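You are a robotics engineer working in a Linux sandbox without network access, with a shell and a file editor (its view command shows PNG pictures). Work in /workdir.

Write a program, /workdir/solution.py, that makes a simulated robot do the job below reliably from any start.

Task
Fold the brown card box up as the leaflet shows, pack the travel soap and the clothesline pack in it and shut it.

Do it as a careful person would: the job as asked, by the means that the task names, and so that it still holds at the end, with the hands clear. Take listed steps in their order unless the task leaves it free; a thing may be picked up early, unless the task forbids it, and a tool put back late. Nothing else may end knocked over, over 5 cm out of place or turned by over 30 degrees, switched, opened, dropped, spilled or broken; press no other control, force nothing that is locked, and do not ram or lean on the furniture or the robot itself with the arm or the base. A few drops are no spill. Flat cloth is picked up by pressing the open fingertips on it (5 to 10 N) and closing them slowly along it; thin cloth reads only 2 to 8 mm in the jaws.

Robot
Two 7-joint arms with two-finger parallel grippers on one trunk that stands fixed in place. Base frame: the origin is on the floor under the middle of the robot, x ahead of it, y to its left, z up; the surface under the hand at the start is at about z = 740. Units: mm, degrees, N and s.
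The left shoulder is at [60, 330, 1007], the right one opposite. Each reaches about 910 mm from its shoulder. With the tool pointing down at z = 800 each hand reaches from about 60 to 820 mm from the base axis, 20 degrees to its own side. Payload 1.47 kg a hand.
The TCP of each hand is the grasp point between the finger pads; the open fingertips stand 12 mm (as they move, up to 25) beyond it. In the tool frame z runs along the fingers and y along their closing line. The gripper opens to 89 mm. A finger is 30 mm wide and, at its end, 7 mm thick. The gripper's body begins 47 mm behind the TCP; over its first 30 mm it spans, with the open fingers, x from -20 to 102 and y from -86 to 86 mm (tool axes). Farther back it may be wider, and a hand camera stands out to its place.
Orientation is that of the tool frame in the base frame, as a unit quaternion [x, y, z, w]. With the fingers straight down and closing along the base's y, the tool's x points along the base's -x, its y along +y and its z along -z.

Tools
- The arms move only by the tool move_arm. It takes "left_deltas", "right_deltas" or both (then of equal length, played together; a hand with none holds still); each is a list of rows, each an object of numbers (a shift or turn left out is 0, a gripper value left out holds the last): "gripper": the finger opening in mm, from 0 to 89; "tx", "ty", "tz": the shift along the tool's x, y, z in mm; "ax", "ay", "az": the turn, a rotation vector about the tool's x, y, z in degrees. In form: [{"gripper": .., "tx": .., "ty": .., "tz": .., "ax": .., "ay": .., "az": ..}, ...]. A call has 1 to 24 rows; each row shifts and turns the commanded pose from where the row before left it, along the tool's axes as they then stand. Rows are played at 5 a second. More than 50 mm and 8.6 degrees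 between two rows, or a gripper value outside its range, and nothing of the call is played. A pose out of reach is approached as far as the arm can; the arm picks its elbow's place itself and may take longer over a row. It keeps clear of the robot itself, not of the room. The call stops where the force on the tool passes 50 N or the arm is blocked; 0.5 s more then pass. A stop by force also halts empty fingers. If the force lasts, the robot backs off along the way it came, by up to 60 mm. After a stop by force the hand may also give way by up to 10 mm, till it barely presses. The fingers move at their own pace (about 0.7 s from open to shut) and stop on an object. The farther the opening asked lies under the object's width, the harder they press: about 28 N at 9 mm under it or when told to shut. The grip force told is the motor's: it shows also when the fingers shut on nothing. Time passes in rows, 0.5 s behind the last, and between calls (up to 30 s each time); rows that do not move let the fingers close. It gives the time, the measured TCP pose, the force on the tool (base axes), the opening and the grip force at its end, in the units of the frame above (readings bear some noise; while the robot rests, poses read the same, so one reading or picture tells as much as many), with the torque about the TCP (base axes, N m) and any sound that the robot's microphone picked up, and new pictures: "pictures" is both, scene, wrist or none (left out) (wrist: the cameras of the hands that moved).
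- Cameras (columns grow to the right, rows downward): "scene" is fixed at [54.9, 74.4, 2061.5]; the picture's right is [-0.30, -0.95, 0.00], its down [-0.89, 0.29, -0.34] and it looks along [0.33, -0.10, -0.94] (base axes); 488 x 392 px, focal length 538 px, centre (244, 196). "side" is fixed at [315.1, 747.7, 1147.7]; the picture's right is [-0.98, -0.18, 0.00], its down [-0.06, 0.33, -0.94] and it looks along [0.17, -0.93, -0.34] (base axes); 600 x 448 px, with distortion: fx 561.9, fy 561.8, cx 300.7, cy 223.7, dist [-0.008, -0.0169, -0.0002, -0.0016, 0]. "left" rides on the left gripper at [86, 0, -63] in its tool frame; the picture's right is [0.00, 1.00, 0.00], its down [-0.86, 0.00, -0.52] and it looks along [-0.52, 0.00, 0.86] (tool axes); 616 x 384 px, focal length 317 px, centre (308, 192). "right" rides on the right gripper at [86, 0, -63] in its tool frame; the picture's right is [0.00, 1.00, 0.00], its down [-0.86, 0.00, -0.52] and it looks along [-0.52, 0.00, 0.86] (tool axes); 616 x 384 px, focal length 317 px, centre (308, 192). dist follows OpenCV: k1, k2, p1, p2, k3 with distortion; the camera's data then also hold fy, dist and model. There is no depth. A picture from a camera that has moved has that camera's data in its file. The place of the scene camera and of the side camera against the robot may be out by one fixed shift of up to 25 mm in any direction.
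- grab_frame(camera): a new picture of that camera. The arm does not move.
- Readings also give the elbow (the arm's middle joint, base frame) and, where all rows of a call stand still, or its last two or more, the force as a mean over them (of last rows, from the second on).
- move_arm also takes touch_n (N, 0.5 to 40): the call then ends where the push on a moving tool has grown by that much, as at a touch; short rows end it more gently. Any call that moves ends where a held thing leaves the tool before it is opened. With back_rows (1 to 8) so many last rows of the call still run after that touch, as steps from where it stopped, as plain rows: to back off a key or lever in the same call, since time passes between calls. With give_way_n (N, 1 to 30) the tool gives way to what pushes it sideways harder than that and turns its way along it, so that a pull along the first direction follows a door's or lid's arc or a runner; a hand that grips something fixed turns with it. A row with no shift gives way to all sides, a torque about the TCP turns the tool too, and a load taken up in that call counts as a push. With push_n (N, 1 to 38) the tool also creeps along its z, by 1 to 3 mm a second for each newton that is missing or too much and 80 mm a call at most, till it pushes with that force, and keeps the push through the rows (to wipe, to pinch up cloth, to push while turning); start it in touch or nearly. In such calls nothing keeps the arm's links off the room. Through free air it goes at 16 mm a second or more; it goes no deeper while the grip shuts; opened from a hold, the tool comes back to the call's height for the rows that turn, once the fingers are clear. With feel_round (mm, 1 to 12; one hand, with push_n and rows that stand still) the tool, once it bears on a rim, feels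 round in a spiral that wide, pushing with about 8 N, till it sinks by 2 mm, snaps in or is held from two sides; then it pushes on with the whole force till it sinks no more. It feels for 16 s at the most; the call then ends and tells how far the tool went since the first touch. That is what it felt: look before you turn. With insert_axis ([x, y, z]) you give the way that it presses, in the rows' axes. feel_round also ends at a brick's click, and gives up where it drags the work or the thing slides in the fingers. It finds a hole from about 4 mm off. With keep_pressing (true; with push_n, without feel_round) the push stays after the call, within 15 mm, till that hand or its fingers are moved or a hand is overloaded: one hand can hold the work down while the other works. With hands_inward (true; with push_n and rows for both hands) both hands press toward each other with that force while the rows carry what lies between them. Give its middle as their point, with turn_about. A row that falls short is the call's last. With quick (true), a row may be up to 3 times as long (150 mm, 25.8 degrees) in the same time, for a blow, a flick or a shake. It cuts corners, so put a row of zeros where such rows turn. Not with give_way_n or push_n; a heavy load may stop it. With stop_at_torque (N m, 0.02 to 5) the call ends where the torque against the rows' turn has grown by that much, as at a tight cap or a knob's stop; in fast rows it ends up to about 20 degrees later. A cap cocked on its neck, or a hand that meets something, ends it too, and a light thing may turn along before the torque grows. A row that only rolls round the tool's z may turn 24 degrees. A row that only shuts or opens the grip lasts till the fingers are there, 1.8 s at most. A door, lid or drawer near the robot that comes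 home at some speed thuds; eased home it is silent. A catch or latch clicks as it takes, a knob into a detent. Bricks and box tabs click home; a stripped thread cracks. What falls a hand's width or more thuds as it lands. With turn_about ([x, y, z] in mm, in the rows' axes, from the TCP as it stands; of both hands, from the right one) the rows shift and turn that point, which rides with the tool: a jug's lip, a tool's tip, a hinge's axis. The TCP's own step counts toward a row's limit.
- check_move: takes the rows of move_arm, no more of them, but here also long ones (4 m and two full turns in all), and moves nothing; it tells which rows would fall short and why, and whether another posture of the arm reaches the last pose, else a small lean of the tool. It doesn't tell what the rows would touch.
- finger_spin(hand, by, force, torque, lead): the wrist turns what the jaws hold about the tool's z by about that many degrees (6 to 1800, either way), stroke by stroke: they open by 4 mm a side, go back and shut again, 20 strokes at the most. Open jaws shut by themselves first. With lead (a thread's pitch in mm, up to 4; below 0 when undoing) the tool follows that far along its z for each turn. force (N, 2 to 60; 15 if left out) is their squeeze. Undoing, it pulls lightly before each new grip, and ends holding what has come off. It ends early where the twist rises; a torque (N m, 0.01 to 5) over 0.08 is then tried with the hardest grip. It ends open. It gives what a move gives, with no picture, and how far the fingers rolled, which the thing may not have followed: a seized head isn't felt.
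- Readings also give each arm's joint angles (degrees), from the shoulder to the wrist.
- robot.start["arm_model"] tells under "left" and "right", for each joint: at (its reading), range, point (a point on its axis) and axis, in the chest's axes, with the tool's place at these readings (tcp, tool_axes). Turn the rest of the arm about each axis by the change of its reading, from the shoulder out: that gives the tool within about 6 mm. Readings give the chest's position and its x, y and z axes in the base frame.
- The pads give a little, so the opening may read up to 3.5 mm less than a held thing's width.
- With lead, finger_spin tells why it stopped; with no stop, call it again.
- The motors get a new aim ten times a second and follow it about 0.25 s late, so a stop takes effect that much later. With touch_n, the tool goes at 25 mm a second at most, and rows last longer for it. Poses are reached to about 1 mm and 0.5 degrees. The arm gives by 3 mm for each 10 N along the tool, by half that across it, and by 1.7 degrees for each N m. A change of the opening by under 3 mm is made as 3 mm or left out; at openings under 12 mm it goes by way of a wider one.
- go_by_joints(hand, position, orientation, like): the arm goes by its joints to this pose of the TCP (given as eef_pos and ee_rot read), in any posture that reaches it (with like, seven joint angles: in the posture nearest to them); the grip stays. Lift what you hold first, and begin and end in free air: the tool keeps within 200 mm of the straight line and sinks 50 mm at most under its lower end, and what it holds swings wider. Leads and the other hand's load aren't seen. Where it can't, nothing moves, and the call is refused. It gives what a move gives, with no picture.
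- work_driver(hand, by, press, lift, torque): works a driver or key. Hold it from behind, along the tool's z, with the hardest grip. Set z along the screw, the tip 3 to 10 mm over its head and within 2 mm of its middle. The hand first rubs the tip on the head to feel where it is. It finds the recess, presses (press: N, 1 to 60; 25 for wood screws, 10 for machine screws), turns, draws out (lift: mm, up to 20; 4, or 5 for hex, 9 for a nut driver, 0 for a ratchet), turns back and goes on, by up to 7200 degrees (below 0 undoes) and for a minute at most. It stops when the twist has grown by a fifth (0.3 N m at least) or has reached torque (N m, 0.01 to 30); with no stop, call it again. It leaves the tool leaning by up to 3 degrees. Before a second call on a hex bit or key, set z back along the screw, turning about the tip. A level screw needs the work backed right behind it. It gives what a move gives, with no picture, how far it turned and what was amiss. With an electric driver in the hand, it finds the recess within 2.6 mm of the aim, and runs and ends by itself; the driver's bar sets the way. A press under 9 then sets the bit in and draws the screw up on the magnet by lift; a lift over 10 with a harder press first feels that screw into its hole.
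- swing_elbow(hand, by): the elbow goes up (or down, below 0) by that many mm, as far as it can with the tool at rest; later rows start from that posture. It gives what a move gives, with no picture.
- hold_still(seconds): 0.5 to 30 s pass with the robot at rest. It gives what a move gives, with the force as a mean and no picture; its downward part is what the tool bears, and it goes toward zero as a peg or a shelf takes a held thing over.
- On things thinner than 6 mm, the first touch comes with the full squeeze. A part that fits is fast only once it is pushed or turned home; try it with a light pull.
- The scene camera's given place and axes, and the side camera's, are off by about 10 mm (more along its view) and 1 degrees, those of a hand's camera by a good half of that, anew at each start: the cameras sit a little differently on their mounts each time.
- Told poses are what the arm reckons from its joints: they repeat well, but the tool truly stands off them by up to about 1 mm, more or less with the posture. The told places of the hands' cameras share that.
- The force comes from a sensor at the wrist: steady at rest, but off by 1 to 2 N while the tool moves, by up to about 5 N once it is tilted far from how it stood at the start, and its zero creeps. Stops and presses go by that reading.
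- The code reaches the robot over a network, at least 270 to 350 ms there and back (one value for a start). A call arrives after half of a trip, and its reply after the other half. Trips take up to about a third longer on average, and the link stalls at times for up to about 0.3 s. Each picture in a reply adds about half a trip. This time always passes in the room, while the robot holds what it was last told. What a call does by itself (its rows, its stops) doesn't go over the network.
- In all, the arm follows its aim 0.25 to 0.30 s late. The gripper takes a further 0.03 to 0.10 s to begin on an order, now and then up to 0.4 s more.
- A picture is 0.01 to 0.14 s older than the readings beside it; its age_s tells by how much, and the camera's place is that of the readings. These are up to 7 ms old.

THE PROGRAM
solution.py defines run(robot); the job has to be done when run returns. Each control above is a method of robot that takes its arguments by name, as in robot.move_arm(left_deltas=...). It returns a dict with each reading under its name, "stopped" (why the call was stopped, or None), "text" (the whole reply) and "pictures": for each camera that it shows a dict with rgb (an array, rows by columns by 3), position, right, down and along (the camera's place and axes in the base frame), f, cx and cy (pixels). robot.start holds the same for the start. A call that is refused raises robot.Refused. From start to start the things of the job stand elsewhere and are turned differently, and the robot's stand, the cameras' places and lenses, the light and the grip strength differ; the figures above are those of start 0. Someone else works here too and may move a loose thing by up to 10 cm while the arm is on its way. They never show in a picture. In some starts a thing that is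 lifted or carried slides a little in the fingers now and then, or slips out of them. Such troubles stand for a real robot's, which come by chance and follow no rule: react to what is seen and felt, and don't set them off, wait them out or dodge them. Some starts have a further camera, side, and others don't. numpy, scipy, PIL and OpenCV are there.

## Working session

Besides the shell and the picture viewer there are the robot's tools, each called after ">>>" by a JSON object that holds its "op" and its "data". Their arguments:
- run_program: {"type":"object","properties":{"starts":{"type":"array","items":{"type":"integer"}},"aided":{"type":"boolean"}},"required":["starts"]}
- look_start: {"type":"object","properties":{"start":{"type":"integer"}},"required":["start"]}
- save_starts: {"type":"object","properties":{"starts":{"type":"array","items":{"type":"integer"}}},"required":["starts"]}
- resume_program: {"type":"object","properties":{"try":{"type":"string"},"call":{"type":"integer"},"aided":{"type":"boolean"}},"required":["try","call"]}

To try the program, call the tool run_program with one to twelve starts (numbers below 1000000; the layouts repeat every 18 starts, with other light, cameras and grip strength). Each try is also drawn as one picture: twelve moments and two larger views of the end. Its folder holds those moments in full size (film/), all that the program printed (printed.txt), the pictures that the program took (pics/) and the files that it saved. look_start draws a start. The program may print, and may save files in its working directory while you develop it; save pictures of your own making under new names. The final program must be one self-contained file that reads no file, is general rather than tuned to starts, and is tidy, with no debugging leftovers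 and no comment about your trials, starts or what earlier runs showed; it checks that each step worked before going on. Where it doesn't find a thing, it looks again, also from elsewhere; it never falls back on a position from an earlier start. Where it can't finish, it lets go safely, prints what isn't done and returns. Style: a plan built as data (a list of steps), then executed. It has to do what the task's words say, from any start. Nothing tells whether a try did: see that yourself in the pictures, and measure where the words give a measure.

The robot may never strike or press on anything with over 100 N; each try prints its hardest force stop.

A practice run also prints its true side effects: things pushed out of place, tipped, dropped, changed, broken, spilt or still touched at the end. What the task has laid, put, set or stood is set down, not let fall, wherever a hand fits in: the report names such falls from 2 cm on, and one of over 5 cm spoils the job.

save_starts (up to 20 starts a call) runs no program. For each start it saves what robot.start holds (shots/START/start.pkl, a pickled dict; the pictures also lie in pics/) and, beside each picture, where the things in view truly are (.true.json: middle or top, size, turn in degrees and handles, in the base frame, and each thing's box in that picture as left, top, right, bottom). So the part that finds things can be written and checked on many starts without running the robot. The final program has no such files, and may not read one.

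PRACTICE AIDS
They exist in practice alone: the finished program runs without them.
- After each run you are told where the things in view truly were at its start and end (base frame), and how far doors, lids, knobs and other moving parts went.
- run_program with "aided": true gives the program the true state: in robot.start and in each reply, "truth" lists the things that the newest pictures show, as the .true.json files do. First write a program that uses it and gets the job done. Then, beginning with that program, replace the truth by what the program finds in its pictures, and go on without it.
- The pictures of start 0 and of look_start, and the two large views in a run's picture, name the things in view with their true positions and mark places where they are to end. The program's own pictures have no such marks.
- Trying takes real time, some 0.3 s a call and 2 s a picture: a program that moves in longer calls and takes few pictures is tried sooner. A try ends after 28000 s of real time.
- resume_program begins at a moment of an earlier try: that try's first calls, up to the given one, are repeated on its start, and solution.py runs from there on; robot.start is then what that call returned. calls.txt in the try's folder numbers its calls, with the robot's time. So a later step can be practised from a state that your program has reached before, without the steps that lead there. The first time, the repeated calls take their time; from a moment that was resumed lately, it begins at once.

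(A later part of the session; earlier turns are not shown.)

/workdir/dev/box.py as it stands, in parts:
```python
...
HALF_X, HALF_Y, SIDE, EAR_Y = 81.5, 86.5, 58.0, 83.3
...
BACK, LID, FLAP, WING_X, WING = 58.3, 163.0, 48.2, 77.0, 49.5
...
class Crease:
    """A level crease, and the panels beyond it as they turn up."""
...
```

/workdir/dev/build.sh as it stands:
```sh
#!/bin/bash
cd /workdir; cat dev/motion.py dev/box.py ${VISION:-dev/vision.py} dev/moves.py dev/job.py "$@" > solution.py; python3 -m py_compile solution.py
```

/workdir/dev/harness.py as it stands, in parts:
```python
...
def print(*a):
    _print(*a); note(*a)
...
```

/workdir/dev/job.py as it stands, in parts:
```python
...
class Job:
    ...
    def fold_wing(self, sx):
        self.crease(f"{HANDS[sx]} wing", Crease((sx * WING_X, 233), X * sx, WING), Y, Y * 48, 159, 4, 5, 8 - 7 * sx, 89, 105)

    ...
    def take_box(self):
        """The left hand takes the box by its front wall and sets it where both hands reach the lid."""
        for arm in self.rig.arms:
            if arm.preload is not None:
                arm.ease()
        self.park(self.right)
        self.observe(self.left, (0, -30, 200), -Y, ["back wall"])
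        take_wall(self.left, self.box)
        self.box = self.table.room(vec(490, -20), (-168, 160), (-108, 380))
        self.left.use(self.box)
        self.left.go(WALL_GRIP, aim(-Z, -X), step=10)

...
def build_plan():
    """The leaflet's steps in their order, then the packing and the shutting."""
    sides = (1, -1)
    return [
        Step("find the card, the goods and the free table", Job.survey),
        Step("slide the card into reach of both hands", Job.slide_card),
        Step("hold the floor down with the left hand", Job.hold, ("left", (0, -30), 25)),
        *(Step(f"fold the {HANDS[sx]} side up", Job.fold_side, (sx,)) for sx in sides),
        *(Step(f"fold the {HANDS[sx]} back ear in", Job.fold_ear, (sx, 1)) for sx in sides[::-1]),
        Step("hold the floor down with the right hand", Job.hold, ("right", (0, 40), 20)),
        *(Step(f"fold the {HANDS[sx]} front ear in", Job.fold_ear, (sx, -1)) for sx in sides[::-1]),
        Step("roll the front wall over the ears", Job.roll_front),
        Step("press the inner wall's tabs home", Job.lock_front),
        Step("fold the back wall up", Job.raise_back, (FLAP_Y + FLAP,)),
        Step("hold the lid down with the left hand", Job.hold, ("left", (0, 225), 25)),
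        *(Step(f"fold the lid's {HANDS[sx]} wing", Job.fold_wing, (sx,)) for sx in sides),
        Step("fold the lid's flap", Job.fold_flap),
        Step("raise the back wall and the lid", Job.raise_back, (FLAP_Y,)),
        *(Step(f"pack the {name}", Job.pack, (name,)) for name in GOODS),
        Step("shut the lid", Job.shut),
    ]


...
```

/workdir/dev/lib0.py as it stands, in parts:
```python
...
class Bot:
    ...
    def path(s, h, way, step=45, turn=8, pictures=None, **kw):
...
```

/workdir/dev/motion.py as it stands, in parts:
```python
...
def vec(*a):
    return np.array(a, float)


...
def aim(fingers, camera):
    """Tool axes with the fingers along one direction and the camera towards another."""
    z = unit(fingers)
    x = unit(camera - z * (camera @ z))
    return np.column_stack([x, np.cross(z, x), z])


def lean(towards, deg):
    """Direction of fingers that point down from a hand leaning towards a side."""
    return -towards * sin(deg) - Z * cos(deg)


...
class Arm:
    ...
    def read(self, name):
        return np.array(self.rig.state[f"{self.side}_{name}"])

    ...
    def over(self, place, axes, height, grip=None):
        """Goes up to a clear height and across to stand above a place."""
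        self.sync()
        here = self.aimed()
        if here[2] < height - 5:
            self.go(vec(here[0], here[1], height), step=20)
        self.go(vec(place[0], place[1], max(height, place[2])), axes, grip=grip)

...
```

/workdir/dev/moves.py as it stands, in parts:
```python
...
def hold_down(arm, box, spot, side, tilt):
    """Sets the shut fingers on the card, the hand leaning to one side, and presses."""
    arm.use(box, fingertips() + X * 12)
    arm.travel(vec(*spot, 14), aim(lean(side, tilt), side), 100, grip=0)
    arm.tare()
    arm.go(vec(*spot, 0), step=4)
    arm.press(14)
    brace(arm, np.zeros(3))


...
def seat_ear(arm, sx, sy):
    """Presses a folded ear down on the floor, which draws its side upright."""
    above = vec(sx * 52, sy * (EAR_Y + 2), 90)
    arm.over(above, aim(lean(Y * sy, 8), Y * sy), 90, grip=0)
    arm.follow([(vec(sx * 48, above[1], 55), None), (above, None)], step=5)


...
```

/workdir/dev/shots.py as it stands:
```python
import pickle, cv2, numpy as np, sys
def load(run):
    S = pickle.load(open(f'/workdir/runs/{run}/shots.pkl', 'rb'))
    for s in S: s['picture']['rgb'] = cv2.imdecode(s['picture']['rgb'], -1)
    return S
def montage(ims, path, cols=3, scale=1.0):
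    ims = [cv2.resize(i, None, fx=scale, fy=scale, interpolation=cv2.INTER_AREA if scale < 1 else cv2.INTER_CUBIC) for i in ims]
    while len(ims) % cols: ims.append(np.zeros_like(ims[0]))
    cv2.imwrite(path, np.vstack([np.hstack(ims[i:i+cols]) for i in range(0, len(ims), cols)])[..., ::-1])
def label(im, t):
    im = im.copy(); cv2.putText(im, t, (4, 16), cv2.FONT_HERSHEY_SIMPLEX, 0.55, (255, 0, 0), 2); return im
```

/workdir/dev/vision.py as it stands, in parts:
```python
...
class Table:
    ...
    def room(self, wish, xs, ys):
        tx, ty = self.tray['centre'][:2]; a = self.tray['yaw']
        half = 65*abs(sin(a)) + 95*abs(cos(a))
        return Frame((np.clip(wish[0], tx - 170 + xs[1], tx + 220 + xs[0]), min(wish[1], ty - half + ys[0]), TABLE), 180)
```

```bash
cd /workdir && grep -v "stops so far" runs/033_start15/trace.txt | sed -n '/hold the lid down/,$p' | cut -c1-170 | head -14; echo; grep -v "stops so far" runs/033_start2/trace.txt | sed -n '/pack the travel/,/pack the clothesline/p' | cut -c1-150 | head -30; for s in 11 2 9 13 15 4; do echo $s; grep -v "stops so far" runs/033_start$s/log.txt | grep -v "^##" | grep -v "held thing" | cut -c1-150 | head -8; done
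```

```text
# ## hold the lid down with the left hand | call 225 t 562 | R=90 L=90 rb=87 lb=86 rf=90 lf=90 F=90 T=87 I=93 B=4 D=-2 box 461,-153,-180
226 move  r [  0.2 330.2 239.8] d[-0.2 -0.2  0.2] F[ 0.9 -0.3  0.4] w88.8 q4=124 q7=62 R=90 L=90 rb=87 lb=86 rf=90 lf=90 F=90 T=87 I=93 B=4 D~-2 box 461,-153,-180
227 move  l [  0.7 -84.2 196.8] d[-0.1  0.1  0.8] F[-0.6 -0.1 -0.3] w33.7 q4=97 q7=48 R=90 L=90 rb=87 lb=86 rf=90 lf=90 F=90 T=87 I=93 B~4 D=-2 box 461,-153,-180
228 move  l [ 17.1  44.8 197.3] d[0.9 0.4 0.3] F[-0.7  0.   0. ] w88.8 q4=82 q7=143 R=90 L=90 rb=87 lb=86 rf=90 lf=90 F=90 T=87 I=93 B=4 D=-2 box 461,-153,-180
229 grab ['camera'] R=90 L=90 rb=87 lb=86 rf=90 lf=90 F=90 T=87 I=93 B=4 D=-2 box 461,-153,-180
230 move  l [  3.2 214.  104.3] d[-3.2 11.  -4.3] F[-0.2  0.1 -0.3] w0.0 q4=30 q7=144 R=90 L=90 rb=87 lb=86 rf~90 lf~90 F~90 T=87 I=93 B=4 D=-2 box 461,-153,-180
#    >> 230 left hand out of reach, approached as far as the arm can: row 6 (row 6: the arm is stretched; short by 13.0 mm and 1.0 degrees)
# hold the lid down with the left hand: the left arm fell short: out of reach
231 move  l [ 456.7 -375.4  148.9] d[ 1.2 -2.5  1.1] F[ 0.2 -0.1  0. ] w0.0 q4=24 q7=147 R=90 L=90 rb=87 lb=86 rf~90 lf~90 F~90 T=87 I=93 B=4 D=-2 box 461,-153,-180
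232 move  r [  0.  330.1 239.9] d[-0.  -0.1  0.1] F[ 0.6 -0.3  0.1] w88.8 q4=124 q7=62 R=90 L=90 rb=87 lb=86 rf~90 lf~90 F~90 T=87 I=93 B=4 D=-2 box 461,-153,-180
233 move  l [  4.5 212.2 171.2] d[ 0.   0.  26.4] F[-0.2  0.1  0.3] w0.0 q4=24 q7=147 R=90 L=90 rb=87 lb=86 rf~90 lf~90 F~90 T=87 I=93 B=4 D=-2 box 461,-153,-180
#    >> 233 left hand out of reach, approached as far as the arm can: row 1 (row 1: the arm is stretched; short by 14.0 mm and 0.0 degrees)
# hold the lid down with the left hand: the left arm fell short: out of reach
234 move  l [ 456.8 -375.4  150.2] d[-0.   0.  -0.2] F[0.4 0.1 0.2] w0.0 q4=25 q7=147 R=90 L=90 rb=87 lb=86 rf~90 lf~90 F~90 T=87 I=93 B=4 D=-2 box 461,-153,-180

# ## pack the travel soap | call 347 t 808 | R=90 L=89 rb=87 lb=87 rf=90 lf=90 F=90 T=88 I=91 B~27 D~6 rw~92 lw=94 fl=62 box 549,-21,180
348 move  l [  35.7 -127.5  200.4] d[-0.6  0.2 -0.4] F[-0.2 -0.1 -0.1] w34.1 q4=98 q7=29 R=90 L=89 rb~87 lb~87 rf=90 lf=90 F=90 T=88 I=91 B~27 rw=92 l
349 move  l [  0.1  -0.3 200.4] d[-0.1  0.3 -0.4] F[ 0.  -0.2 -0.1] w88.3 q4=118 q7=107 R=90 L=89 rb~87 lb~87 rf=90 lf=90 F=90 T=88 I=91 B~27 rw=92 lw
350 grab ['camera'] R=90 L=89 rb~87 lb~87 rf=90 lf=90 F=90 T=88 I=91 B~27 rw=92 lw=94 fl=62 box 549,-21,180
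351 move  l [  0.   -0.4 109.7] d[0.  0.4 0.3] F[0.2 0.1 0.3] w88.3 q4=125 q7=105 R=90 L=89 rb~87 lb~87 rf=90 lf=90 F=90 T=88 I=91 B~27 rw=92 lw=94 fl
352 grab ['camera'] R=90 L=89 rb~87 lb~87 rf=90 lf=90 F=90 T=88 I=91 B~27 rw=92 lw=94 fl=62 box 549,-21,180
353 move  l [ 0.2 -0.5 70.6] d[-0.2  0.5 -0.6] F[-0.2 -0.3  0.2] w69.8 q4=126 q7=106 R=90 L=89 rb~87 lb~87 rf=90 lf=90 F=90 T=88 I=91 B~27 rw=92 lw=94
354 move ['touch_n'] l [ 0.   0.8 12.5] d[-0.  -0.8 -7.5] F[-0.3 -0.5  1.9] w69.8 q4=128 q7=105 R=90 L=89 rb~87 lb~87 rf=90 lf=90 F=90 T=88 I=91 B~27 
# pack the travel soap: the left hand met something on its way down
355 move  l [516.4 189.6 149.5] d[-0.6  0.4  0.5] F[ 0.3 -0.3 -0.4] w69.8 q4=120 q7=107 R=90 L=89 rb~87 lb~87 rf=90 lf=90 F=90 T=88 I=91 B~27 rw=92 lw
356 move  l [  1.9  -0.3 200.4] d[-0.6 -0.1 -0.4] F[ 0.3 -0.2 -0.3] w69.8 q4=118 q7=107 R=90 L=89 rb~87 lb~87 rf=90 lf=90 F=90 T=88 I=91 B~27 rw=92 lw
357 move  l [  0.4   0.  200. ] d[-0.4  0.   0. ] F[ 0.4 -0.5 -0.3] w88.3 q4=118 q7=107 R=90 L=89 rb~87 lb~87 rf=90 lf=90 F=90 T=88 I=91 B~27 rw=92 lw
358 grab ['camera'] R=90 L=89 rb~87 lb~87 rf=90 lf=90 F=90 T=88 I=91 B~27 rw=92 lw=94 fl=62 box 549,-21,180
359 move  l [  0.    0.2 109.6] d[ 0.  -0.2  0.4] F[ 0.2 -0.2 -0.5] w88.3 q4=118 q7=106 R=90 L=89 rb~87 lb~87 rf=90 lf=90 F=90 T=88 I=91 B~27 rw=92 lw
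360 grab ['camera'] R=90 L=89 rb~87 lb~87 rf=90 lf=90 F=90 T=88 I=91 B~27 rw=92 lw=94 fl=62 box 549,-21,180
361 move  l [-0.5 -0.4 70.5] d[ 0.5  0.4 -0.5] F[ 0.3  0.5 -0.4] w69.8 q4=119 q7=107 R=90 L=89 rb~87 lb~87 rf=90 lf=90 F=90 T=88 I=91 B~27 rw=92 lw=94
362 move ['touch_n'] l [-0.7 -0.4  5.4] d[ 0.7  0.4 -0.4] F[-0.2 -1.   2.2] w69.8 q4=120 q7=106 R=90 L=89 rb~87 lb~87 rf=90 lf=90 F=90 T=88 I=91 B~27 
363 move  l [0.2 2.1 9.4] d[-0.2 -2.1 -4.4] F[-1.  -0.1  6.5] w49.9 q4=120 q7=106 R=90 L=89 rb~87 lb~87 rf=90 lf=90 F=90 T=88 I=91 B~27 rw=92 lw=94 fl
364 move  l [-0.5 -0.4 75. ] d[0.5 0.4 0. ] F[ 0.1  0.1 -1. ] w49.9 q4=118 q7=107 R=90 L=89 rb~87 lb~87 rf=90 lf=90 F=90 T=88 I=91 B~27 rw=92 lw=94 fl
365 move  r [  0.4 230.4 289.9] d[-0.4 -0.4  0.1] F[ 0.7 -0.1 -0.6] w88.7 q4=103 q7=98 R=90 L=89 rb~87 lb~87 rf=90 lf=90 F=90 T=88 I=91 B~27 rw=92 lw=
366 grab ['camera'] R=90 L=89 rb~87 lb~87 rf=90 lf=90 F=90 T=88 I=91 B~27 rw=92 lw=94 fl=62 box 549,-21,180
367 move  l [ 0.8 40.8 79.9] d[-0.8  0.2  0.1] F[-0.2 -0.5 -0.3] w49.9 q4=86 q7=44 R=90 L=89 rb=87 lb=87 rf=90 lf=90 F=90 T=88 I=91 B=27 rw~92 lw~94 f
368 move ['touch_n'] l [ 0.2 40.5 21.6] d[-0.2  0.5  0.4] F[ 0.4  0.2 -0.1] w49.9 q4=87 q7=44 R=90 L=89 rb=87 lb=87 rf=90 lf=90 F=90 T=88 I=91 B=27 rw
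369 move ['touch_n'] l [-0.6 41.2 12.3] d[ 0.6 -0.2 -5.3] F[-0.2  0.4  0.5] w49.9 q4=87 q7=44 R=90 L=89 rb=87 lb=87 rf=90 lf=90 F=90 T=88 I=91 B=27 rw
370 move  l [ 0.7 40.8 12.2] d[-1.3  0.4  0.1] F[0.3 0.3 0.2] w56.4 q4=87 q7=45 R=90 L=89 rb=87 lb=87 rf=90 lf=90 F=90 T=88 I=91 B=27 rw~92 lw~94 fl=6
371 move  l [ 0.5 40.5 91.9] d[-1.1  0.7  0.4] F[0.6 0.3 0.2] w56.4 q4=84 q7=44 R=90 L=89 rb=87 lb=87 rf=90 lf=90 F=90 T=88 I=91 B=27 rw~92 lw~94 fl=6
372 move  l [ -0.9   0.2 199.4] d[0.4 0.3 0.6] F[-0.2 -0.6  0.3] w56.4 q4=77 q7=43 R=90 L=89 rb=87 lb=87 rf=90 lf~90 F=90 T=88 I=91 B=27 rw=92 lw=94 f
373 move  l [  0.    0.1 199.3] d[ 0.  -0.1  0.7] F[-0.3 -0.5  0.6] w88.7 q4=77 q7=128 R=90 L=89 rb=87 lb=87 rf=90 lf~90 F=90 T=88 I=91 B=27 rw=92 lw=
374 grab ['camera'] R=90 L=89 rb=87 lb=87 rf=90 lf~90 F=90 T=88 I=91 B=27 rw=92 lw=94 fl=62 box 550,-22,180
# ## pack the clothesline pack | call 374 t 859 | R=90 L=89 rb=87 lb=87 rf=90 lf~90 F=90 T=88 I=91 B=27 rw=92 lw=94 fl=62 box 550,-22,180
11
   >> 186 heard: click, click
The box is folded, packed and shut.
2
   >> 186 heard: click, click
   >> 241 stopped in row 7 (left hand): the arm was blocked; the commanded pose is now the measured one
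pack the travel soap: the left hand met something on its way down
The box is folded, packed and shut.
9
   >> 180 heard: click, click
The box is folded, packed and shut.
13
   >> 183 heard: click, click
The box is folded, packed and shut.
15
   >> 183 heard: click, click
   >> 230 left hand out of reach, approached as far as the arm can: row 6 (row 6: the arm is stretched; short by 13.0 mm and 1.0 degrees)
hold the lid down with the left hand: the left arm fell short: out of reach
   >> 233 left hand out of reach, approached as far as the arm can: row 1 (row 1: the arm is stretched; short by 14.0 mm and 0.0 degrees)
hold the lid down with the left hand: the left arm fell short: out of reach
   >> 236 left hand out of reach, approached as far as the arm can: row 1 (row 1: the arm is stretched; short by 7.0 mm and 0.0 degrees)
hold the lid down with the left hand: the left arm fell short: out of reach
Not done: hold the lid down with the left hand; fold the lid's right wing; fold the lid's left wing; fold the lid's flap; raise the back wall and the 
4
press the inner wall's tabs home: the tabs have not clicked home
press the inner wall's tabs home: the tabs have not clicked home
press the inner wall's tabs home: the front wall stands at 40 degrees
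Not done: press the inner wall's tabs home; fold the back wall up; hold the lid down with the left hand; fold the lid's right wing; fold the lid's lef
```

```bash
cd /workdir && for s in 11 2 9 13 15; do echo $s; grep -v "stops so far" runs/033_start$s/trace.txt | sed -n '/roll the front/,/press the inner/p' | grep -v "^#" | tail -21 | sed -E 's/.* F\[([^]]*)\] w([0-9.]+).* rf.([0-9-]+) lf.[0-9-]+ (.*) box.*/\4 w\2 Fz(\1)/' | sed -E 's/Fz\(.* ([-0-9.]+) *\)/z\1/' | tr -d '=' | paste -sd'|' ; done; python3 - <<'EOF'
import sys; sys.path.insert(0,'dev')
from shots import *
S = load('033_start2')
ims=[label(s['picture']['rgb'], f"{s['call']}") for s in S if s['call'] in (350,352,360)]
for s in S:
    if s['call'] in (350,352,360): print(s['truth']['travel soap'], s['truth']['clothesline pack']['centre'])
montage(ims,'view/m0.png',3,0.8)
EOF
```

```text
11
T20 I15 w0.0 z2.8|T39 I17 w0.0 z4.5|T14 I2 w0.0 z0.2|F62 T45 I12 w0.0 z-0.1|F90 T39 I9 w0.0 z0.3|F89 T41 I10 w43.2 z1.7|F90 T50 I14 w49.7 z2.8|F91 T68 I16 w56.9 z2.7|F91 T74 I26 w54.7 z4.8|F90 T92 I29 w46.3 z3.4|F90 T98 I38 w42.5 z4.8|F90 T98 I46 w36.0 z6.4|F90 T98 I54 w30.5 z7.7|F90 T97 I61 w25.2 z2.8|F89 T94 I68 w22.8 z0.1|F89 T80 I88 w18.0 z-0.6|F90 T70 I107 w11.5 z-0.3|F90 T71 I109 w9.6 z0.|F90 T71 I109 w9.6 z8.5|F90 T76 I103 w30.5 z-0.2|F90 T77 I102 w30.5 z0.4
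2
F3 T16 I15 w0.0 z2.9|T40 I17 w0.0 z3.2|T14 I2 w0.0 z0.3|F61 T45 I12 w0.0 z1.1|F90 T40 I10 w0.0 z0.8|F90 T40 I10 w43.1 z1.6|F91 T51 I14 w49.6 z3.|F91 T67 I17 w56.7 z3.|F91 T64 I38 w54.2 z4.9|F90 T76 I48 w46.5 z4.2|F89 T91 I47 w41.5 z2.|F89 T96 I51 w36.0 z2.1|F89 T97 I56 w31.3 z3.5|F89 T97 I63 w25.7 z-0.1|F89 T91 I72 w22.9 z-4.7|F89 T75 I96 w16.1 z-7.3|F90 T70 I105 w12.7 z-9.1|F90 T70 I110 w9.3 z-9.6|F90 T70 I110 w9.3 z1.2|F90 T75 I104 w30.4 z0.|F90 T76 I103 w30.4 z-0.3
9
T36 I20 w0.0 z3.|T12 I4 w0.0 z0.|F60 T44 I16 w0.0 z0.8|F90 T38 I13 w0.0 z1.4|F90 T38 I13 w42.8 z2.|F91 T48 I17 w49.2 z3.4|F91 T64 I19 w57.6 z3.7|F91 T66 I34 w55.2 z4.8|F90 T76 I46 w46.4 z4.1|F90 T93 I44 w41.6 z2.1|F89 T97 I49 w35.6 z4.2|F90 T97 I57 w29.2 z4.1|F89 T95 I67 w24.0 z2.8|F89 T90 I74 w22.0 z-3.7|F90 T79 I100 w14.8 z0.5|F90 T79 I100 w12.4 z1.7|F90 T80 I100 w10.4 z-0.3|F90 T81 I100 w9.6 z-0.4|F90 T81 I100 w9.6 z9.7|F90 T81 I98 w29.6 z0.|F90 T81 I98 w29.6 z-0.2
13
T23 I17 w0.0 z3.|T40 I20 w0.0 z5.6|T15 I5 w0.0 z0.1|F60 T39 I14 w0.0 z1.5|F90 T36 I12 w0.0 z0.7|F90 T37 I13 w43.3 z1.7|F90 T47 I17 w49.1 z3.3|F91 T66 I18 w56.4 z3.2|F91 T76 I26 w54.5 z4.4|F90 T94 I28 w47.2 z4.|F90 T98 I38 w41.6 z3.6|F90 T98 I47 w36.8 z2.8|F90 T98 I54 w31.2 z3.8|F90 T98 I62 w25.6 z-1.|F89 T96 I66 w23.9 z-4.6|F89 T82 I86 w19.2 z-6.|F90 T70 I106 w12.7 z-8.7|F90 T70 I110 w9.7 z-8.8|F90 T70 I110 w9.7 z5.|F90 T76 I103 w29.5 z0.1|F90 T77 I102 w29.5 z0.
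15
T40 I20 w0.0 z3.8|T15 I5 w0.0 z-0.6|F56 T44 I15 w0.0 z0.7|F88 T38 I13 w0.0 z0.4|F89 T37 I13 w42.9 z0.8|F90 T47 I17 w49.2 z1.9|F91 T64 I19 w57.1 z2.5|F90 T70 I30 w55.1 z4.9|F90 T92 I30 w46.9 z3.2|F90 T98 I38 w41.9 z3.|F90 T97 I47 w36.3 z0.1|F90 T97 I50 w36.3 z1.5|F90 T97 I55 w30.7 z1.4|F89 T92 I66 w27.1 z-0.8|F89 T90 I72 w22.4 z-3.8|F89 T76 I95 w16.5 z-5.7|F90 T69 I109 w10.6 z-6.3|F90 T71 I110 w9.2 z-7.2|F90 T70 I110 w9.2 z4.7|F90 T76 I103 w30.4 z-0.8|F90 T77 I102 w30.4 z-0.9
{'name': 'travel soap', 'centre': [515.0, 190.0, 753.0], 'size': [80.0, 50.0, 17.0], 'yaw': -90.0, 'tilt': 0, 'foot_top_z': [745.0, 762.0]} [605.0, 190.0, 753.0]
{'name': 'travel soap', 'centre': [515.0, 190.0, 753.0], 'size': [80.0, 50.0, 17.0], 'yaw': -90.0, 'tilt': 0, 'foot_top_z': [745.0, 762.0]} [605.0, 190.0, 753.0]
{'name': 'travel soap', 'centre': [540.0, 173.0, 753.0], 'size': [80.0, 50.0, 17.0], 'yaw': -90.0, 'tilt': 0, 'foot_top_z': [745.0, 762.0]} [605.0, 190.0, 753.0]
```

View /workdir/view/m0.png

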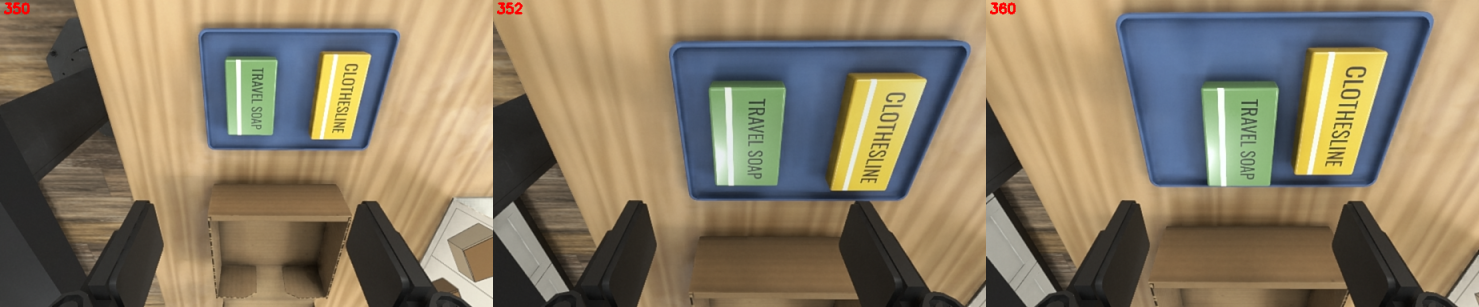

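```bash
cd /workdir && for s in 4 2 11; do echo $s; grep -v "stops so far" runs/033_start$s/trace.txt | sed -n '/roll the front/,/press the inner/p' | grep -v "^#" | tail -19 | head -14 | sed -E 's/ q4=[0-9]+ q7=[0-9]+//; s/rb.[0-9]+ lb.[0-9]+ //; s/ box.*//; s/move  l //' ; done; python3 -c "
import json,glob
f=sorted(glob.glob('shots/4/**/*.true.json',recursive=True))[0]
d=json.load(open(f)); d=d if isinstance(d,list) else d.get('things',d)
for x in d:
    if any(k in x['name'] for k in ('front ear','wall top','inner wall','front wall','right side')): print({k:v for k,v in x.items() if k!='box'})
"
```

```text
4
166 [  -1.  -223.3    3.8] d[ 1.  -0.7  0.2] F[ 0.2 -0.1  0. ] w0.0 R=84 L=84 rf=88 lf=85 T=13 I=2
167 [ -0.4 -96.   96.9] d[ 0.4 44.9 -4.6] F[-0.2 -1.1  1.2] w0.0 R=84 L=84 rf=88 lf=85 F=62 T=44 I=12
168 [ -0.4 -50.   93.2] d[ 0.4 -1.1 -0.9] F[ 0.4 -1.1  0.9] w0.0 R=84 L=84 rf=92 lf=92 F=90 T=39 I=10
169 [ -0.1 -79.8 115.9] d[ 0.1 -0.6 -0.4] F[-0.8 -0.6  1.5] w43.1 R=84 L=84 rf=92 lf=92 F=90 T=40 I=11
170 [  0.4 -76.2 104.9] d[ 0.1 -1.1 -2.3] F[-0.9 -0.1  3.1] w49.6 R=84 L=84 rf=95 lf=95 F=91 T=50 I=14
171 [  0.9 -73.1  89.1] d[-0.3 -1.1 -2.6] F[-0.5 -0.4  3.8] w56.8 R=85 L=85 rf=99 lf=99 F=91 T=65 I=18
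172 [  0.5 -66.8  75.8] d[ 0.1 -3.3 -4.2] F[-0.2  0.9  5. ] w54.7 R=85 L=85 rf=97 lf=97 F=91 T=58 I=43
173 [  0.6 -66.4  63.5] d[-0.1 -2.3 -4.4] F[ 0.9 -1.4  6.6] w47.7 R=85 L=85 rf=94 lf=94 F=91 T=56 I=67
174 [  0.3 -68.4  55.7] d[ 0.2 -1.7 -7.7] F[ 2.7 -4.1 10.6] w44.1 R=86 L=86 rf=93 lf=93 F=91 T=54 I=84
175 [ -0.5 -70.7  50.3] d[ 1.  -1.1 -8.1] F[ 2.4 -6.  12.3] w39.5 R=86 L=86 rf=92 lf=92 F=90 T=54 I=96
176 [ -0.6 -73.2  43.5] d[ 0.6  0.2 -2.7] F[ 0.1 -4.1  5.3] w31.5 R=87 L=87 rf=92 lf=92 F=90 T=54 I=98
177 [ -0.7 -76.3  42.6] d[ 0.7  0.3 -0.6] F[-1.4 -2.1  2.4] w26.0 R=87 L=87 rf=90 lf=90 F=89 T=55 I=104
178 [ -0.8 -79.2  42.5] d[0.8 0.2 1.6] F[-1.4 -2.1  0.3] w19.6 R=87 L=87 rf=90 lf=90 F=90 T=56 I=110
179 [  0.4 -81.5  44.4] d[-0.4  0.   2.6] F[-0.5 -2.3 -3.7] w14.4 R=88 L=88 rf=90 lf=90 F=90 T=56 I=116
2
163 [  -0.3 -224.2    3.4] d[0.3 0.2 0.6] F[0.  0.1 0.3] w0.0 R=84 L=84 rf=87 lf=86 T=14 I=2
164 [ -0.8 -96.3  96.4] d[ 0.8 45.2 -4.1] F[-0.3 -1.7  1.1] w0.0 R=84 L=84 rf=87 lf=86 F=61 T=45 I=12
165 [ -1.  -50.7  92.1] d[ 1.  -0.4  0.3] F[-0.4 -1.3  0.8] w0.0 R=84 L=84 rf=92 lf=92 F=90 T=40 I=10
166 [ -0.5 -79.6 116.2] d[ 0.5 -0.7 -0.7] F[ 0.8 -0.1  1.6] w43.1 R=84 L=84 rf=92 lf=92 F=90 T=40 I=10
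167 [ -0.4 -76.3 104.2] d[ 0.9 -0.9 -1.7] F[-0.3 -0.3  3. ] w49.6 R=85 L=84 rf=94 lf=95 F=91 T=51 I=14
168 [ -0.6 -73.5  88.5] d[ 1.2 -0.6 -2. ] F[ 0.3 -0.8  3. ] w56.7 R=85 L=85 rf=98 lf=98 F=91 T=67 I=17
169 [ -0.4 -68.1  75.7] d[ 1.1 -1.9 -4.1] F[0.  0.6 4.9] w54.2 R=86 L=86 rf=97 lf=97 F=91 T=64 I=38
170 [ -0.7 -66.7  61.8] d[ 1.4 -1.8 -2.7] F[0.3 0.5 4.2] w46.5 R=88 L=88 rf=94 lf=94 F=90 T=76 I=48
171 [ -0.1 -69.   48.6] d[ 0.7 -1.  -0.5] F[-0.3  0.6  2. ] w41.5 R=89 L=89 rf=91 lf=91 F=89 T=91 I=47
172 [ -0.3 -71.1  42.6] d[ 0.8 -0.5 -0.3] F[1.  1.1 2.1] w36.0 R=90 L=90 rf=90 lf=90 F=89 T=96 I=51
173 [ -0.8 -73.5  41.7] d[ 0.8  0.5 -0.9] F[ 1.6 -1.7  3.5] w31.3 R=90 L=90 rf=90 lf=90 F=89 T=97 I=56
174 [ -1.  -76.1  41.2] d[1.  0.1 0.8] F[ 0.4 -2.8 -0.1] w25.7 R=90 L=90 rf=90 lf=90 F=89 T=97 I=63
175 [ -0.6 -77.7  41.3] d[ 0.6 -1.3  2.8] F[-2.1  1.6 -4.7] w22.9 R=90 L=90 rf=90 lf=90 F=89 T=91 I=72
176 [ -0.  -81.3  42.9] d[ 0.  -0.2  4.1] F[-2.   1.5 -7.3] w16.1 R=90 L=89 rf=90 lf=90 F=89 T=75 I=96
11
164 [  -1.4 -222.3    2.5] d[ 1.4 -1.7  1.5] F[-0.3 -0.1  0.2] w0.0 R=84 L=86 rf=88 lf=86 T=14 I=2
165 [ -1.  -94.9  95.5] d[ 1.  43.7 -3.1] F[-0.5 -1.9 -0.1] w0.0 R=84 L=86 rf=88 lf=86 F=62 T=45 I=12
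166 [ -1.2 -49.5  92.5] d[ 1.2 -1.6 -0.1] F[-0.7 -1.9  0.3] w0.0 R=84 L=86 rf=93 lf=92 F=90 T=39 I=9
167 [ -1.5 -79.1 116. ] d[ 1.5 -1.3 -0.5] F[-0.4 -0.6  1.7] w43.2 R=84 L=86 rf=91 lf=90 F=89 T=41 I=10
168 [ -1.2 -75.1 105.2] d[ 1.7 -2.2 -2.6] F[0.  0.  2.8] w49.7 R=84 L=86 rf=95 lf=93 F=90 T=50 I=14
169 [ -1.2 -72.1  88.7] d[ 1.8 -2.1 -2.2] F[-0.4 -0.8  2.7] w56.9 R=85 L=86 rf=98 lf=95 F=91 T=68 I=16
170 [ -1.1 -66.6  75.3] d[ 1.7 -3.5 -3.7] F[0.3 0.7 4.8] w54.7 R=87 L=87 rf=98 lf=96 F=91 T=74 I=26
171 [ -1.2 -65.9  62.2] d[ 1.7 -2.8 -3.1] F[ 0.1 -0.3  3.4] w46.3 R=90 L=90 rf=94 lf=94 F=90 T=92 I=29
172 [ -1.9 -67.8  51.7] d[ 2.4 -2.4 -3.7] F[-0.2 -0.9  4.8] w42.5 R=90 L=90 rf=93 lf=93 F=90 T=98 I=38
173 [ -2.5 -70.1  45.7] d[ 3.  -1.7 -3.5] F[-0.1 -2.5  6.4] w36.0 R=90 L=90 rf=92 lf=92 F=90 T=98 I=46
174 [ -2.5 -72.7  44.3] d[ 2.5 -0.3 -3.5] F[ 1.1 -5.5  7.7] w30.5 R=90 L=90 rf=92 lf=92 F=90 T=98 I=54
175 [ -2.7 -75.2  43.2] d[ 2.7 -0.8 -1.2] F[-1.3 -2.9  2.8] w25.2 R=90 L=90 rf=91 lf=90 F=90 T=97 I=61
176 [ -2.5 -77.5  43.2] d[ 2.5 -1.5  0.9] F[-3.5  0.1  0.1] w22.8 R=90 L=90 rf=90 lf=90 F=89 T=94 I=68
177 [ -2.  -80.2  44.2] d[ 2.  -1.3  2.8] F[-2.6  1.3 -0.6] w18.0 R=90 L=90 rf=90 lf=90 F=89 T=80 I=88
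{'name': 'brown card box inner wall', 'centre': [541.0, -121.0, 741.0], 'handles': [[546.0, -101.0, 741.0]], 'moves': 'turns', 'axis': [0.97, -0.25, 0.0], 'pivot': [534.0, -148.0, 741.0], 'now': -0.0, 'shut_open': [90.0, 0.0]}
{'name': 'brown card box right front ear', 'centre': [417.0, -158.0, 741.0], 'handles': [[427.0, -137.0, 741.0]], 'moves': 'turns', 'axis': [0.97, -0.25, 0.0], 'pivot': [409.0, -186.0, 741.0], 'now': -0.0, 'shut_open': [90.0, 0.0]}
{'name': 'brown card box wall top', 'centre': [533.0, -152.0, 741.0], 'moves': 'turns', 'axis': [0.97, -0.25, 0.0], 'pivot': [532.0, -155.0, 741.0], 'now': -0.0, 'shut_open': [90.0, 0.0]}
{'name': 'brown card box front wall', 'centre': [525.0, -183.0, 741.0], 'moves': 'turns', 'axis': [0.97, -0.25, 0.0], 'pivot': [517.0, -211.0, 741.0], 'now': -0.0, 'shut_open': [90.0, 0.0]}
{'name': 'brown card box right side', 'centre': [388.0, -267.0, 741.0], 'moves': 'turns', 'axis': [0.25, 0.97, 0.0], 'pivot': [417.0, -274.0, 741.0], 'now': -0.0, 'shut_open': [90.0, 0.0]}
{'name': 'brown card box left front ear', 'centre': [631.0, -214.0, 741.0], 'handles': [[626.0, -189.0, 741.0]], 'moves': 'turns', 'axis': [0.97, -0.25, 0.0], 'pivot': [624.0, -243.0, 741.0], 'now': -0.0, 'shut_open': [90.0, 0.0]}
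```

```bash
cd /workdir && for r in 032_start5 033_start4 033_start2 033_start11 033_start9 033_start13 033_start15; do echo $r $(grep "^##" runs/$r/log.txt | sed -n '5,11p' | sed -E 's/.*\| (R=[0-9]+)( L=[0-9]+)?.*/\1\2 |/' | tr -d '\n'); done; grep -v "stops so far" runs/033_start4/trace.txt | sed -n '/fold the left back ear/,/roll the front/p' | sed -E 's/ q4=[0-9]+ q7=[0-9]+//; s/ box.*//; s/move //; s/w0.0//' | cut -c1-140 | head -28; grep -v "stops so far" runs/032_start5/trace.txt | sed -n '/fold the left back ear/,/roll the front/p' | sed -E 's/ q4=[0-9]+ q7=[0-9]+//; s/ box.*//; s/move //; s/w0.0//' | cut -c1-140 | head -12
```

```text
032_start5 R=87 |R=87 L=88 |R=87 L=88 |R=87 L=88 |R=87 L=88 |R=87 L=88 |R=88 L=88 |
033_start4 R=87 |R=87 L=87 |R=87 L=84 |R=85 L=84 |R=85 L=84 |R=85 L=84 |R=84 L=84 |
033_start2 R=88 |R=88 L=86 |R=88 L=84 |R=86 L=84 |R=86 L=84 |R=86 L=84 |R=84 L=84 |
033_start11 R=87 |R=87 L=87 |R=87 L=84 |R=83 L=84 |R=83 L=84 |R=83 L=86 |R=84 L=86 |
033_start9 R=87 |R=87 L=88 |R=87 L=85 |R=84 L=85 |R=84 L=85 |R=84 L=85 |R=84 L=85 |
033_start13 R=87 |R=87 L=87 |R=87 L=86 |R=84 L=86 |R=84 L=86 |R=84 L=85 |R=86 L=85 |
033_start15 R=87 |R=87 L=87 |R=87 L=86 |R=85 L=86 |R=85 L=86 |R=85 L=84 |R=87 L=84 |
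# ## fold the left back ear in | call 91 t 221 | R=87 L=87 rb=-13 lb=-12 rf=-13 lf=-12
92  r [-134.3  121.3   89.1] d[0.3 0.  0.9] F[-0.2  0.3  0.2]  R=87 L=87 rb=-13 lb=-12 rf=-13 lf=-12
93 ['touch_n'] r [-134.   121.4   18.9] d[ 0.  -0.1  1.1] F[-0.4  0.1  0.2]  R=87 L=87 rb=-13 lb=-12 rf=-13 lf=-12
94  r [-33.7  79.    8.9] d[-16.2 -20.6   1.1] F[-0.1  0.5  0.3]  R=87 L=91 rb=-13 lb=115 rf=-13 lf=-12
95  r [-49.4  58.3   9.3] d[-0.5  0.1  0.7] F[ 0.1  0.4 -0.1]  R=87 L=84 rb=-13 lb=147 rf=-13 lf=-12
96 hold ['seconds'] R=87 L=84 rb=-13 lb=147 rf=-13 lf=-12
97  r [-52.6 119.1   8.9] d[-0.1  0.3  1.1] F[-0.2 -0.2  0. ]  R=87 L=84 rb=-13 lb=86 rf=-13 lf=-12
98  r [-52.4 119.   90.3] d[-0.2  0.2 -0.3] F[ 0.  -0.1  0. ]  R=87 L=84 rb=-13 lb=86 rf=-13 lf=-12
99  r [-52.6  86.5  90.6] d[ 0.6 -1.2 -0.6] F[-0.1 -0.4  0.1]  R=87 L=84 rb=-13 lb=86 rf=-13 lf=-12
100  r [-52.5  85.7  90.3] d[ 0.5 -0.4 -0.3] F[-0.1 -0.1 -0.1]  R=87 L=84 rb=-13 lb=86 rf=-13 lf=-12
101  r [-52.2  88.8 200.5] d[-0.4  0.3 -0.5] F[-0.1 -0.6  0.3]  R=87 L=84 rb=-13 lb=86 rf=-13 lf=-12
102  r [  0.3  72.7 200.7] d[-0.3  0.3 -0.7] F[ 0.  -0.4  0. ] w88.7 R=87 L=84 rb=-13 lb=86 rf=-13 lf=-12
103 grab ['camera'] R=87 L=84 rb=-13 lb=86 rf=-13 lf=-12
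# ## fold the right back ear in | call 103 t 254 | R=87 L=84 rb=-13 lb=86 rf=-13 lf=-12
104  r [134.1 121.9  90.4] d[-0.1 -0.6 -0.4] F[-0.2 -0.5  0.2]  R=87 L=84 rb=-13 lb=86 rf=-13 lf=-12
105 ['touch_n'] r [133.6 121.5  20.7] d[ 0.4 -0.2 -0.7] F[ 0.2  0.3 -0.1]  R=87 L=84 rb=-13 lb=86 rf=-13 lf=-12
106  r [34.2 80.2  9.9] d[ 15.7 -21.8   0.1] F[-0.7  0.6  0.2]  R=90 L=84 rb=115 lb=86 rf=-13 lf=-12
107  r [50.7 58.9 10.1] d[-0.8 -0.6 -0.1] F[-0.5  0.4 -0.2]  R=83 L=84 rb=148 lb=86 rf=-13 lf=-12
108 hold ['seconds'] R=83 L=84 rb=148 lb=86 rf=-13 lf=-12
109  r [ 52.9 119.9  10.4] d[-0.3 -0.5 -0.4] F[ 0.2  0.3 -0.2]  R=83 L=84 rb=87 lb=86 rf=-13 lf=-12
110  r [ 53.6 120.5  90.4] d[-0.7 -0.6 -0.4] F[-0.1  0.5 -0.1]  R=83 L=84 rb=87 lb=86 rf=-13 lf=-12
111  r [53.1 85.3 89.7] d[-1.1  0.   0.3] F[-0.1 -0.5  0. ]  R=83 L=84 rb=87 lb=86 rf=-13 lf=-12
112  r [52.5 85.1 90.1] d[-0.5  0.2 -0.1] F[ 0.2  0.  -0.2]  R=85 L=84 rb=87 lb=86 rf=-13 lf=-12
113  r [ 52.3  88.4 199.7] d[0.3 0.2 0.3] F[ 0.2  0.2 -0.3]  R=85 L=84 rb=87 lb=86 rf=-13 lf=-12
114  r [ -0.2  73.  199.5] d[0.2 0.1 0.5] F[ 0.9 -0.1 -0.2] w88.7 R=85 L=84 rb=87 lb=86 rf=-13 lf=-12
115 grab ['camera'] R=85 L=84 rb=87 lb=86 rf=-13 lf=-12
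# ## hold the floor down with the right hand | call 115 t 287 | R=85 L=84 rb=87 lb=86 rf=-13 lf=-12
116  l [ -0.7 -27.3   9.8] d[-5.2  8.  28.2] F[0.5 0.1 0.2]  R=85 L=84 rb=87 lb=86 rf=-13 lf=-12
# ## fold the left back ear in | call 81 t 203 | R=87 L=88 rb=-13 lb=-13 rf=-13 lf=-13
82  r [-134.1  121.5   89.5] d[ 0.1 -0.2  0.5] F[ 0.4 -0.2 -0.4]  R=87 L=88 rb=-13 lb=-13 rf=-13 lf=-13
83 ['touch_n'] r [-133.2  121.1   19.5] d[-0.8  0.2  0.5] F[-0.2  0.2  0.4]  R=87 L=88 rb=-13 lb=-13 rf=-13 lf=-13
84  r [-32.9  79.3  10.2] d[-17.  -20.9  -0.2] F[0.  0.6 0.2]  R=87 L=91 rb=-12 lb=116 rf=-13 lf=-13
85  r [-50.7  58.   10.3] d[ 0.8  0.3 -0.3] F[0.3 1.  1. ]  R=87 L=85 rb=-12 lb=148 rf=-13 lf=-13
86 hold ['seconds'] R=87 L=85 rb=-12 lb=148 rf=-13 lf=-13
87  r [-52.6 119.7   9.9] d[-0.  -0.2  0.1] F[0.  0.1 0.3]  R=87 L=84 rb=-12 lb=86 rf=-13 lf=-13
88  r [-53.3 118.9  90.5] d[ 0.7  0.7 -0.5] F[-0.1  0.3  0.3]  R=87 L=84 rb=-12 lb=86 rf=-13 lf=-13
89  r [-53.   85.3  90. ] d[ 1. -0. -0.] F[ 0.2 -0.2  0.5]  R=87 L=84 rb=-12 lb=86 rf=-13 lf=-13
90  r [-52.2  84.2  90.2] d[ 0.2  1.1 -0.2] F[-0.1  0.3  0.3]  R=87 L=88 rb=-12 lb=86 rf=-13 lf=-13
91  r [-52.4  83.9 200. ] d[0.2 0.3 0. ] F[-0.2  0.3  0. ]  R=87 L=88 rb=-12 lb=86 rf=-13 lf=-13
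92  r [ -0.1  71.  200.1] d[ 0.1 -0.6 -0.1] F[-0.1  0.4  0.5] w88.9 R=87 L=88 rb=-12 lb=86 rf=-13 lf=-13
```

```bash
cd /workdir && cat > dev/sub.py <<'EOF'
def sub(path, a, b):
    path = '/workdir/dev/' + path
    s = open(path).read(); assert s.count(a) == 1, (path, a, s.count(a)); open(path, 'w').write(s.replace(a, b))
EOF
python3 - <<'EOF'
import sys; sys.path.insert(0,'dev')
from sub import sub
sub('moves.py', '''    above = vec(sx * 52, sy * (EAR_Y + 2), 90)
    arm.over(above, aim(lean(Y * sy, 8), Y * sy), 90, grip=0)
''', '''    above = vec(sx * 52, sy * (EAR_Y + 2), 80)
    arm.over(above, aim(-Z, Y * sy), 80, grip=0)
''')
sub('moves.py', 'aim(lean(side, tilt), side), 100, grip=0)', 'aim(lean(side, tilt), side), 85, grip=0)')
sub('job.py', 'Crease((sx * WING_X, 233), X * sx, WING), Y, Y * 48,', 'Crease((sx * WING_X, 226), X * sx, WING), Y, Y * 52,')
sub('job.py', '("left", (0, 225), 25)', '("left", (0, 217), 25)')
sub('job.py', 'self.table.room(vec(490, -20), (-168, 160), (-108, 380))', 'self.table.room(vec(450, -20), (-168, 160), (-100, 380))')
EOF
python3 - <<'EOF'
import sys; sys.path.insert(0,'/workdir/dev')
from shots import *
ims=[]
for run,i in (('033_start2',6),('033_start4',7),('033_start13',8),('033_start9',7)):
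    S=load(run); S=[s for s in S if 'slide' in s['step']]; s=S[-6+(i-6)]
    im=s['picture']['rgb']; f=np.log(cv2.GaussianBlur(im.astype('f4'),(0,0),1.2)+4)
    L=f.mean(2); a=f[...,0]-f[...,1]; b=f[...,1]-f[...,2]
    def n(x,w): 
        m=np.median(x[60:220,150:460]); return np.dstack([np.clip((x-m)/w*128+128,0,255).astype('u1')]*3)
    ims+=[label(im,run),n(L,0.3),n(a,0.06),n(b,0.12)]
montage(ims,'view/m0.png',4,0.75)
EOF
```

```text
(no output)
```

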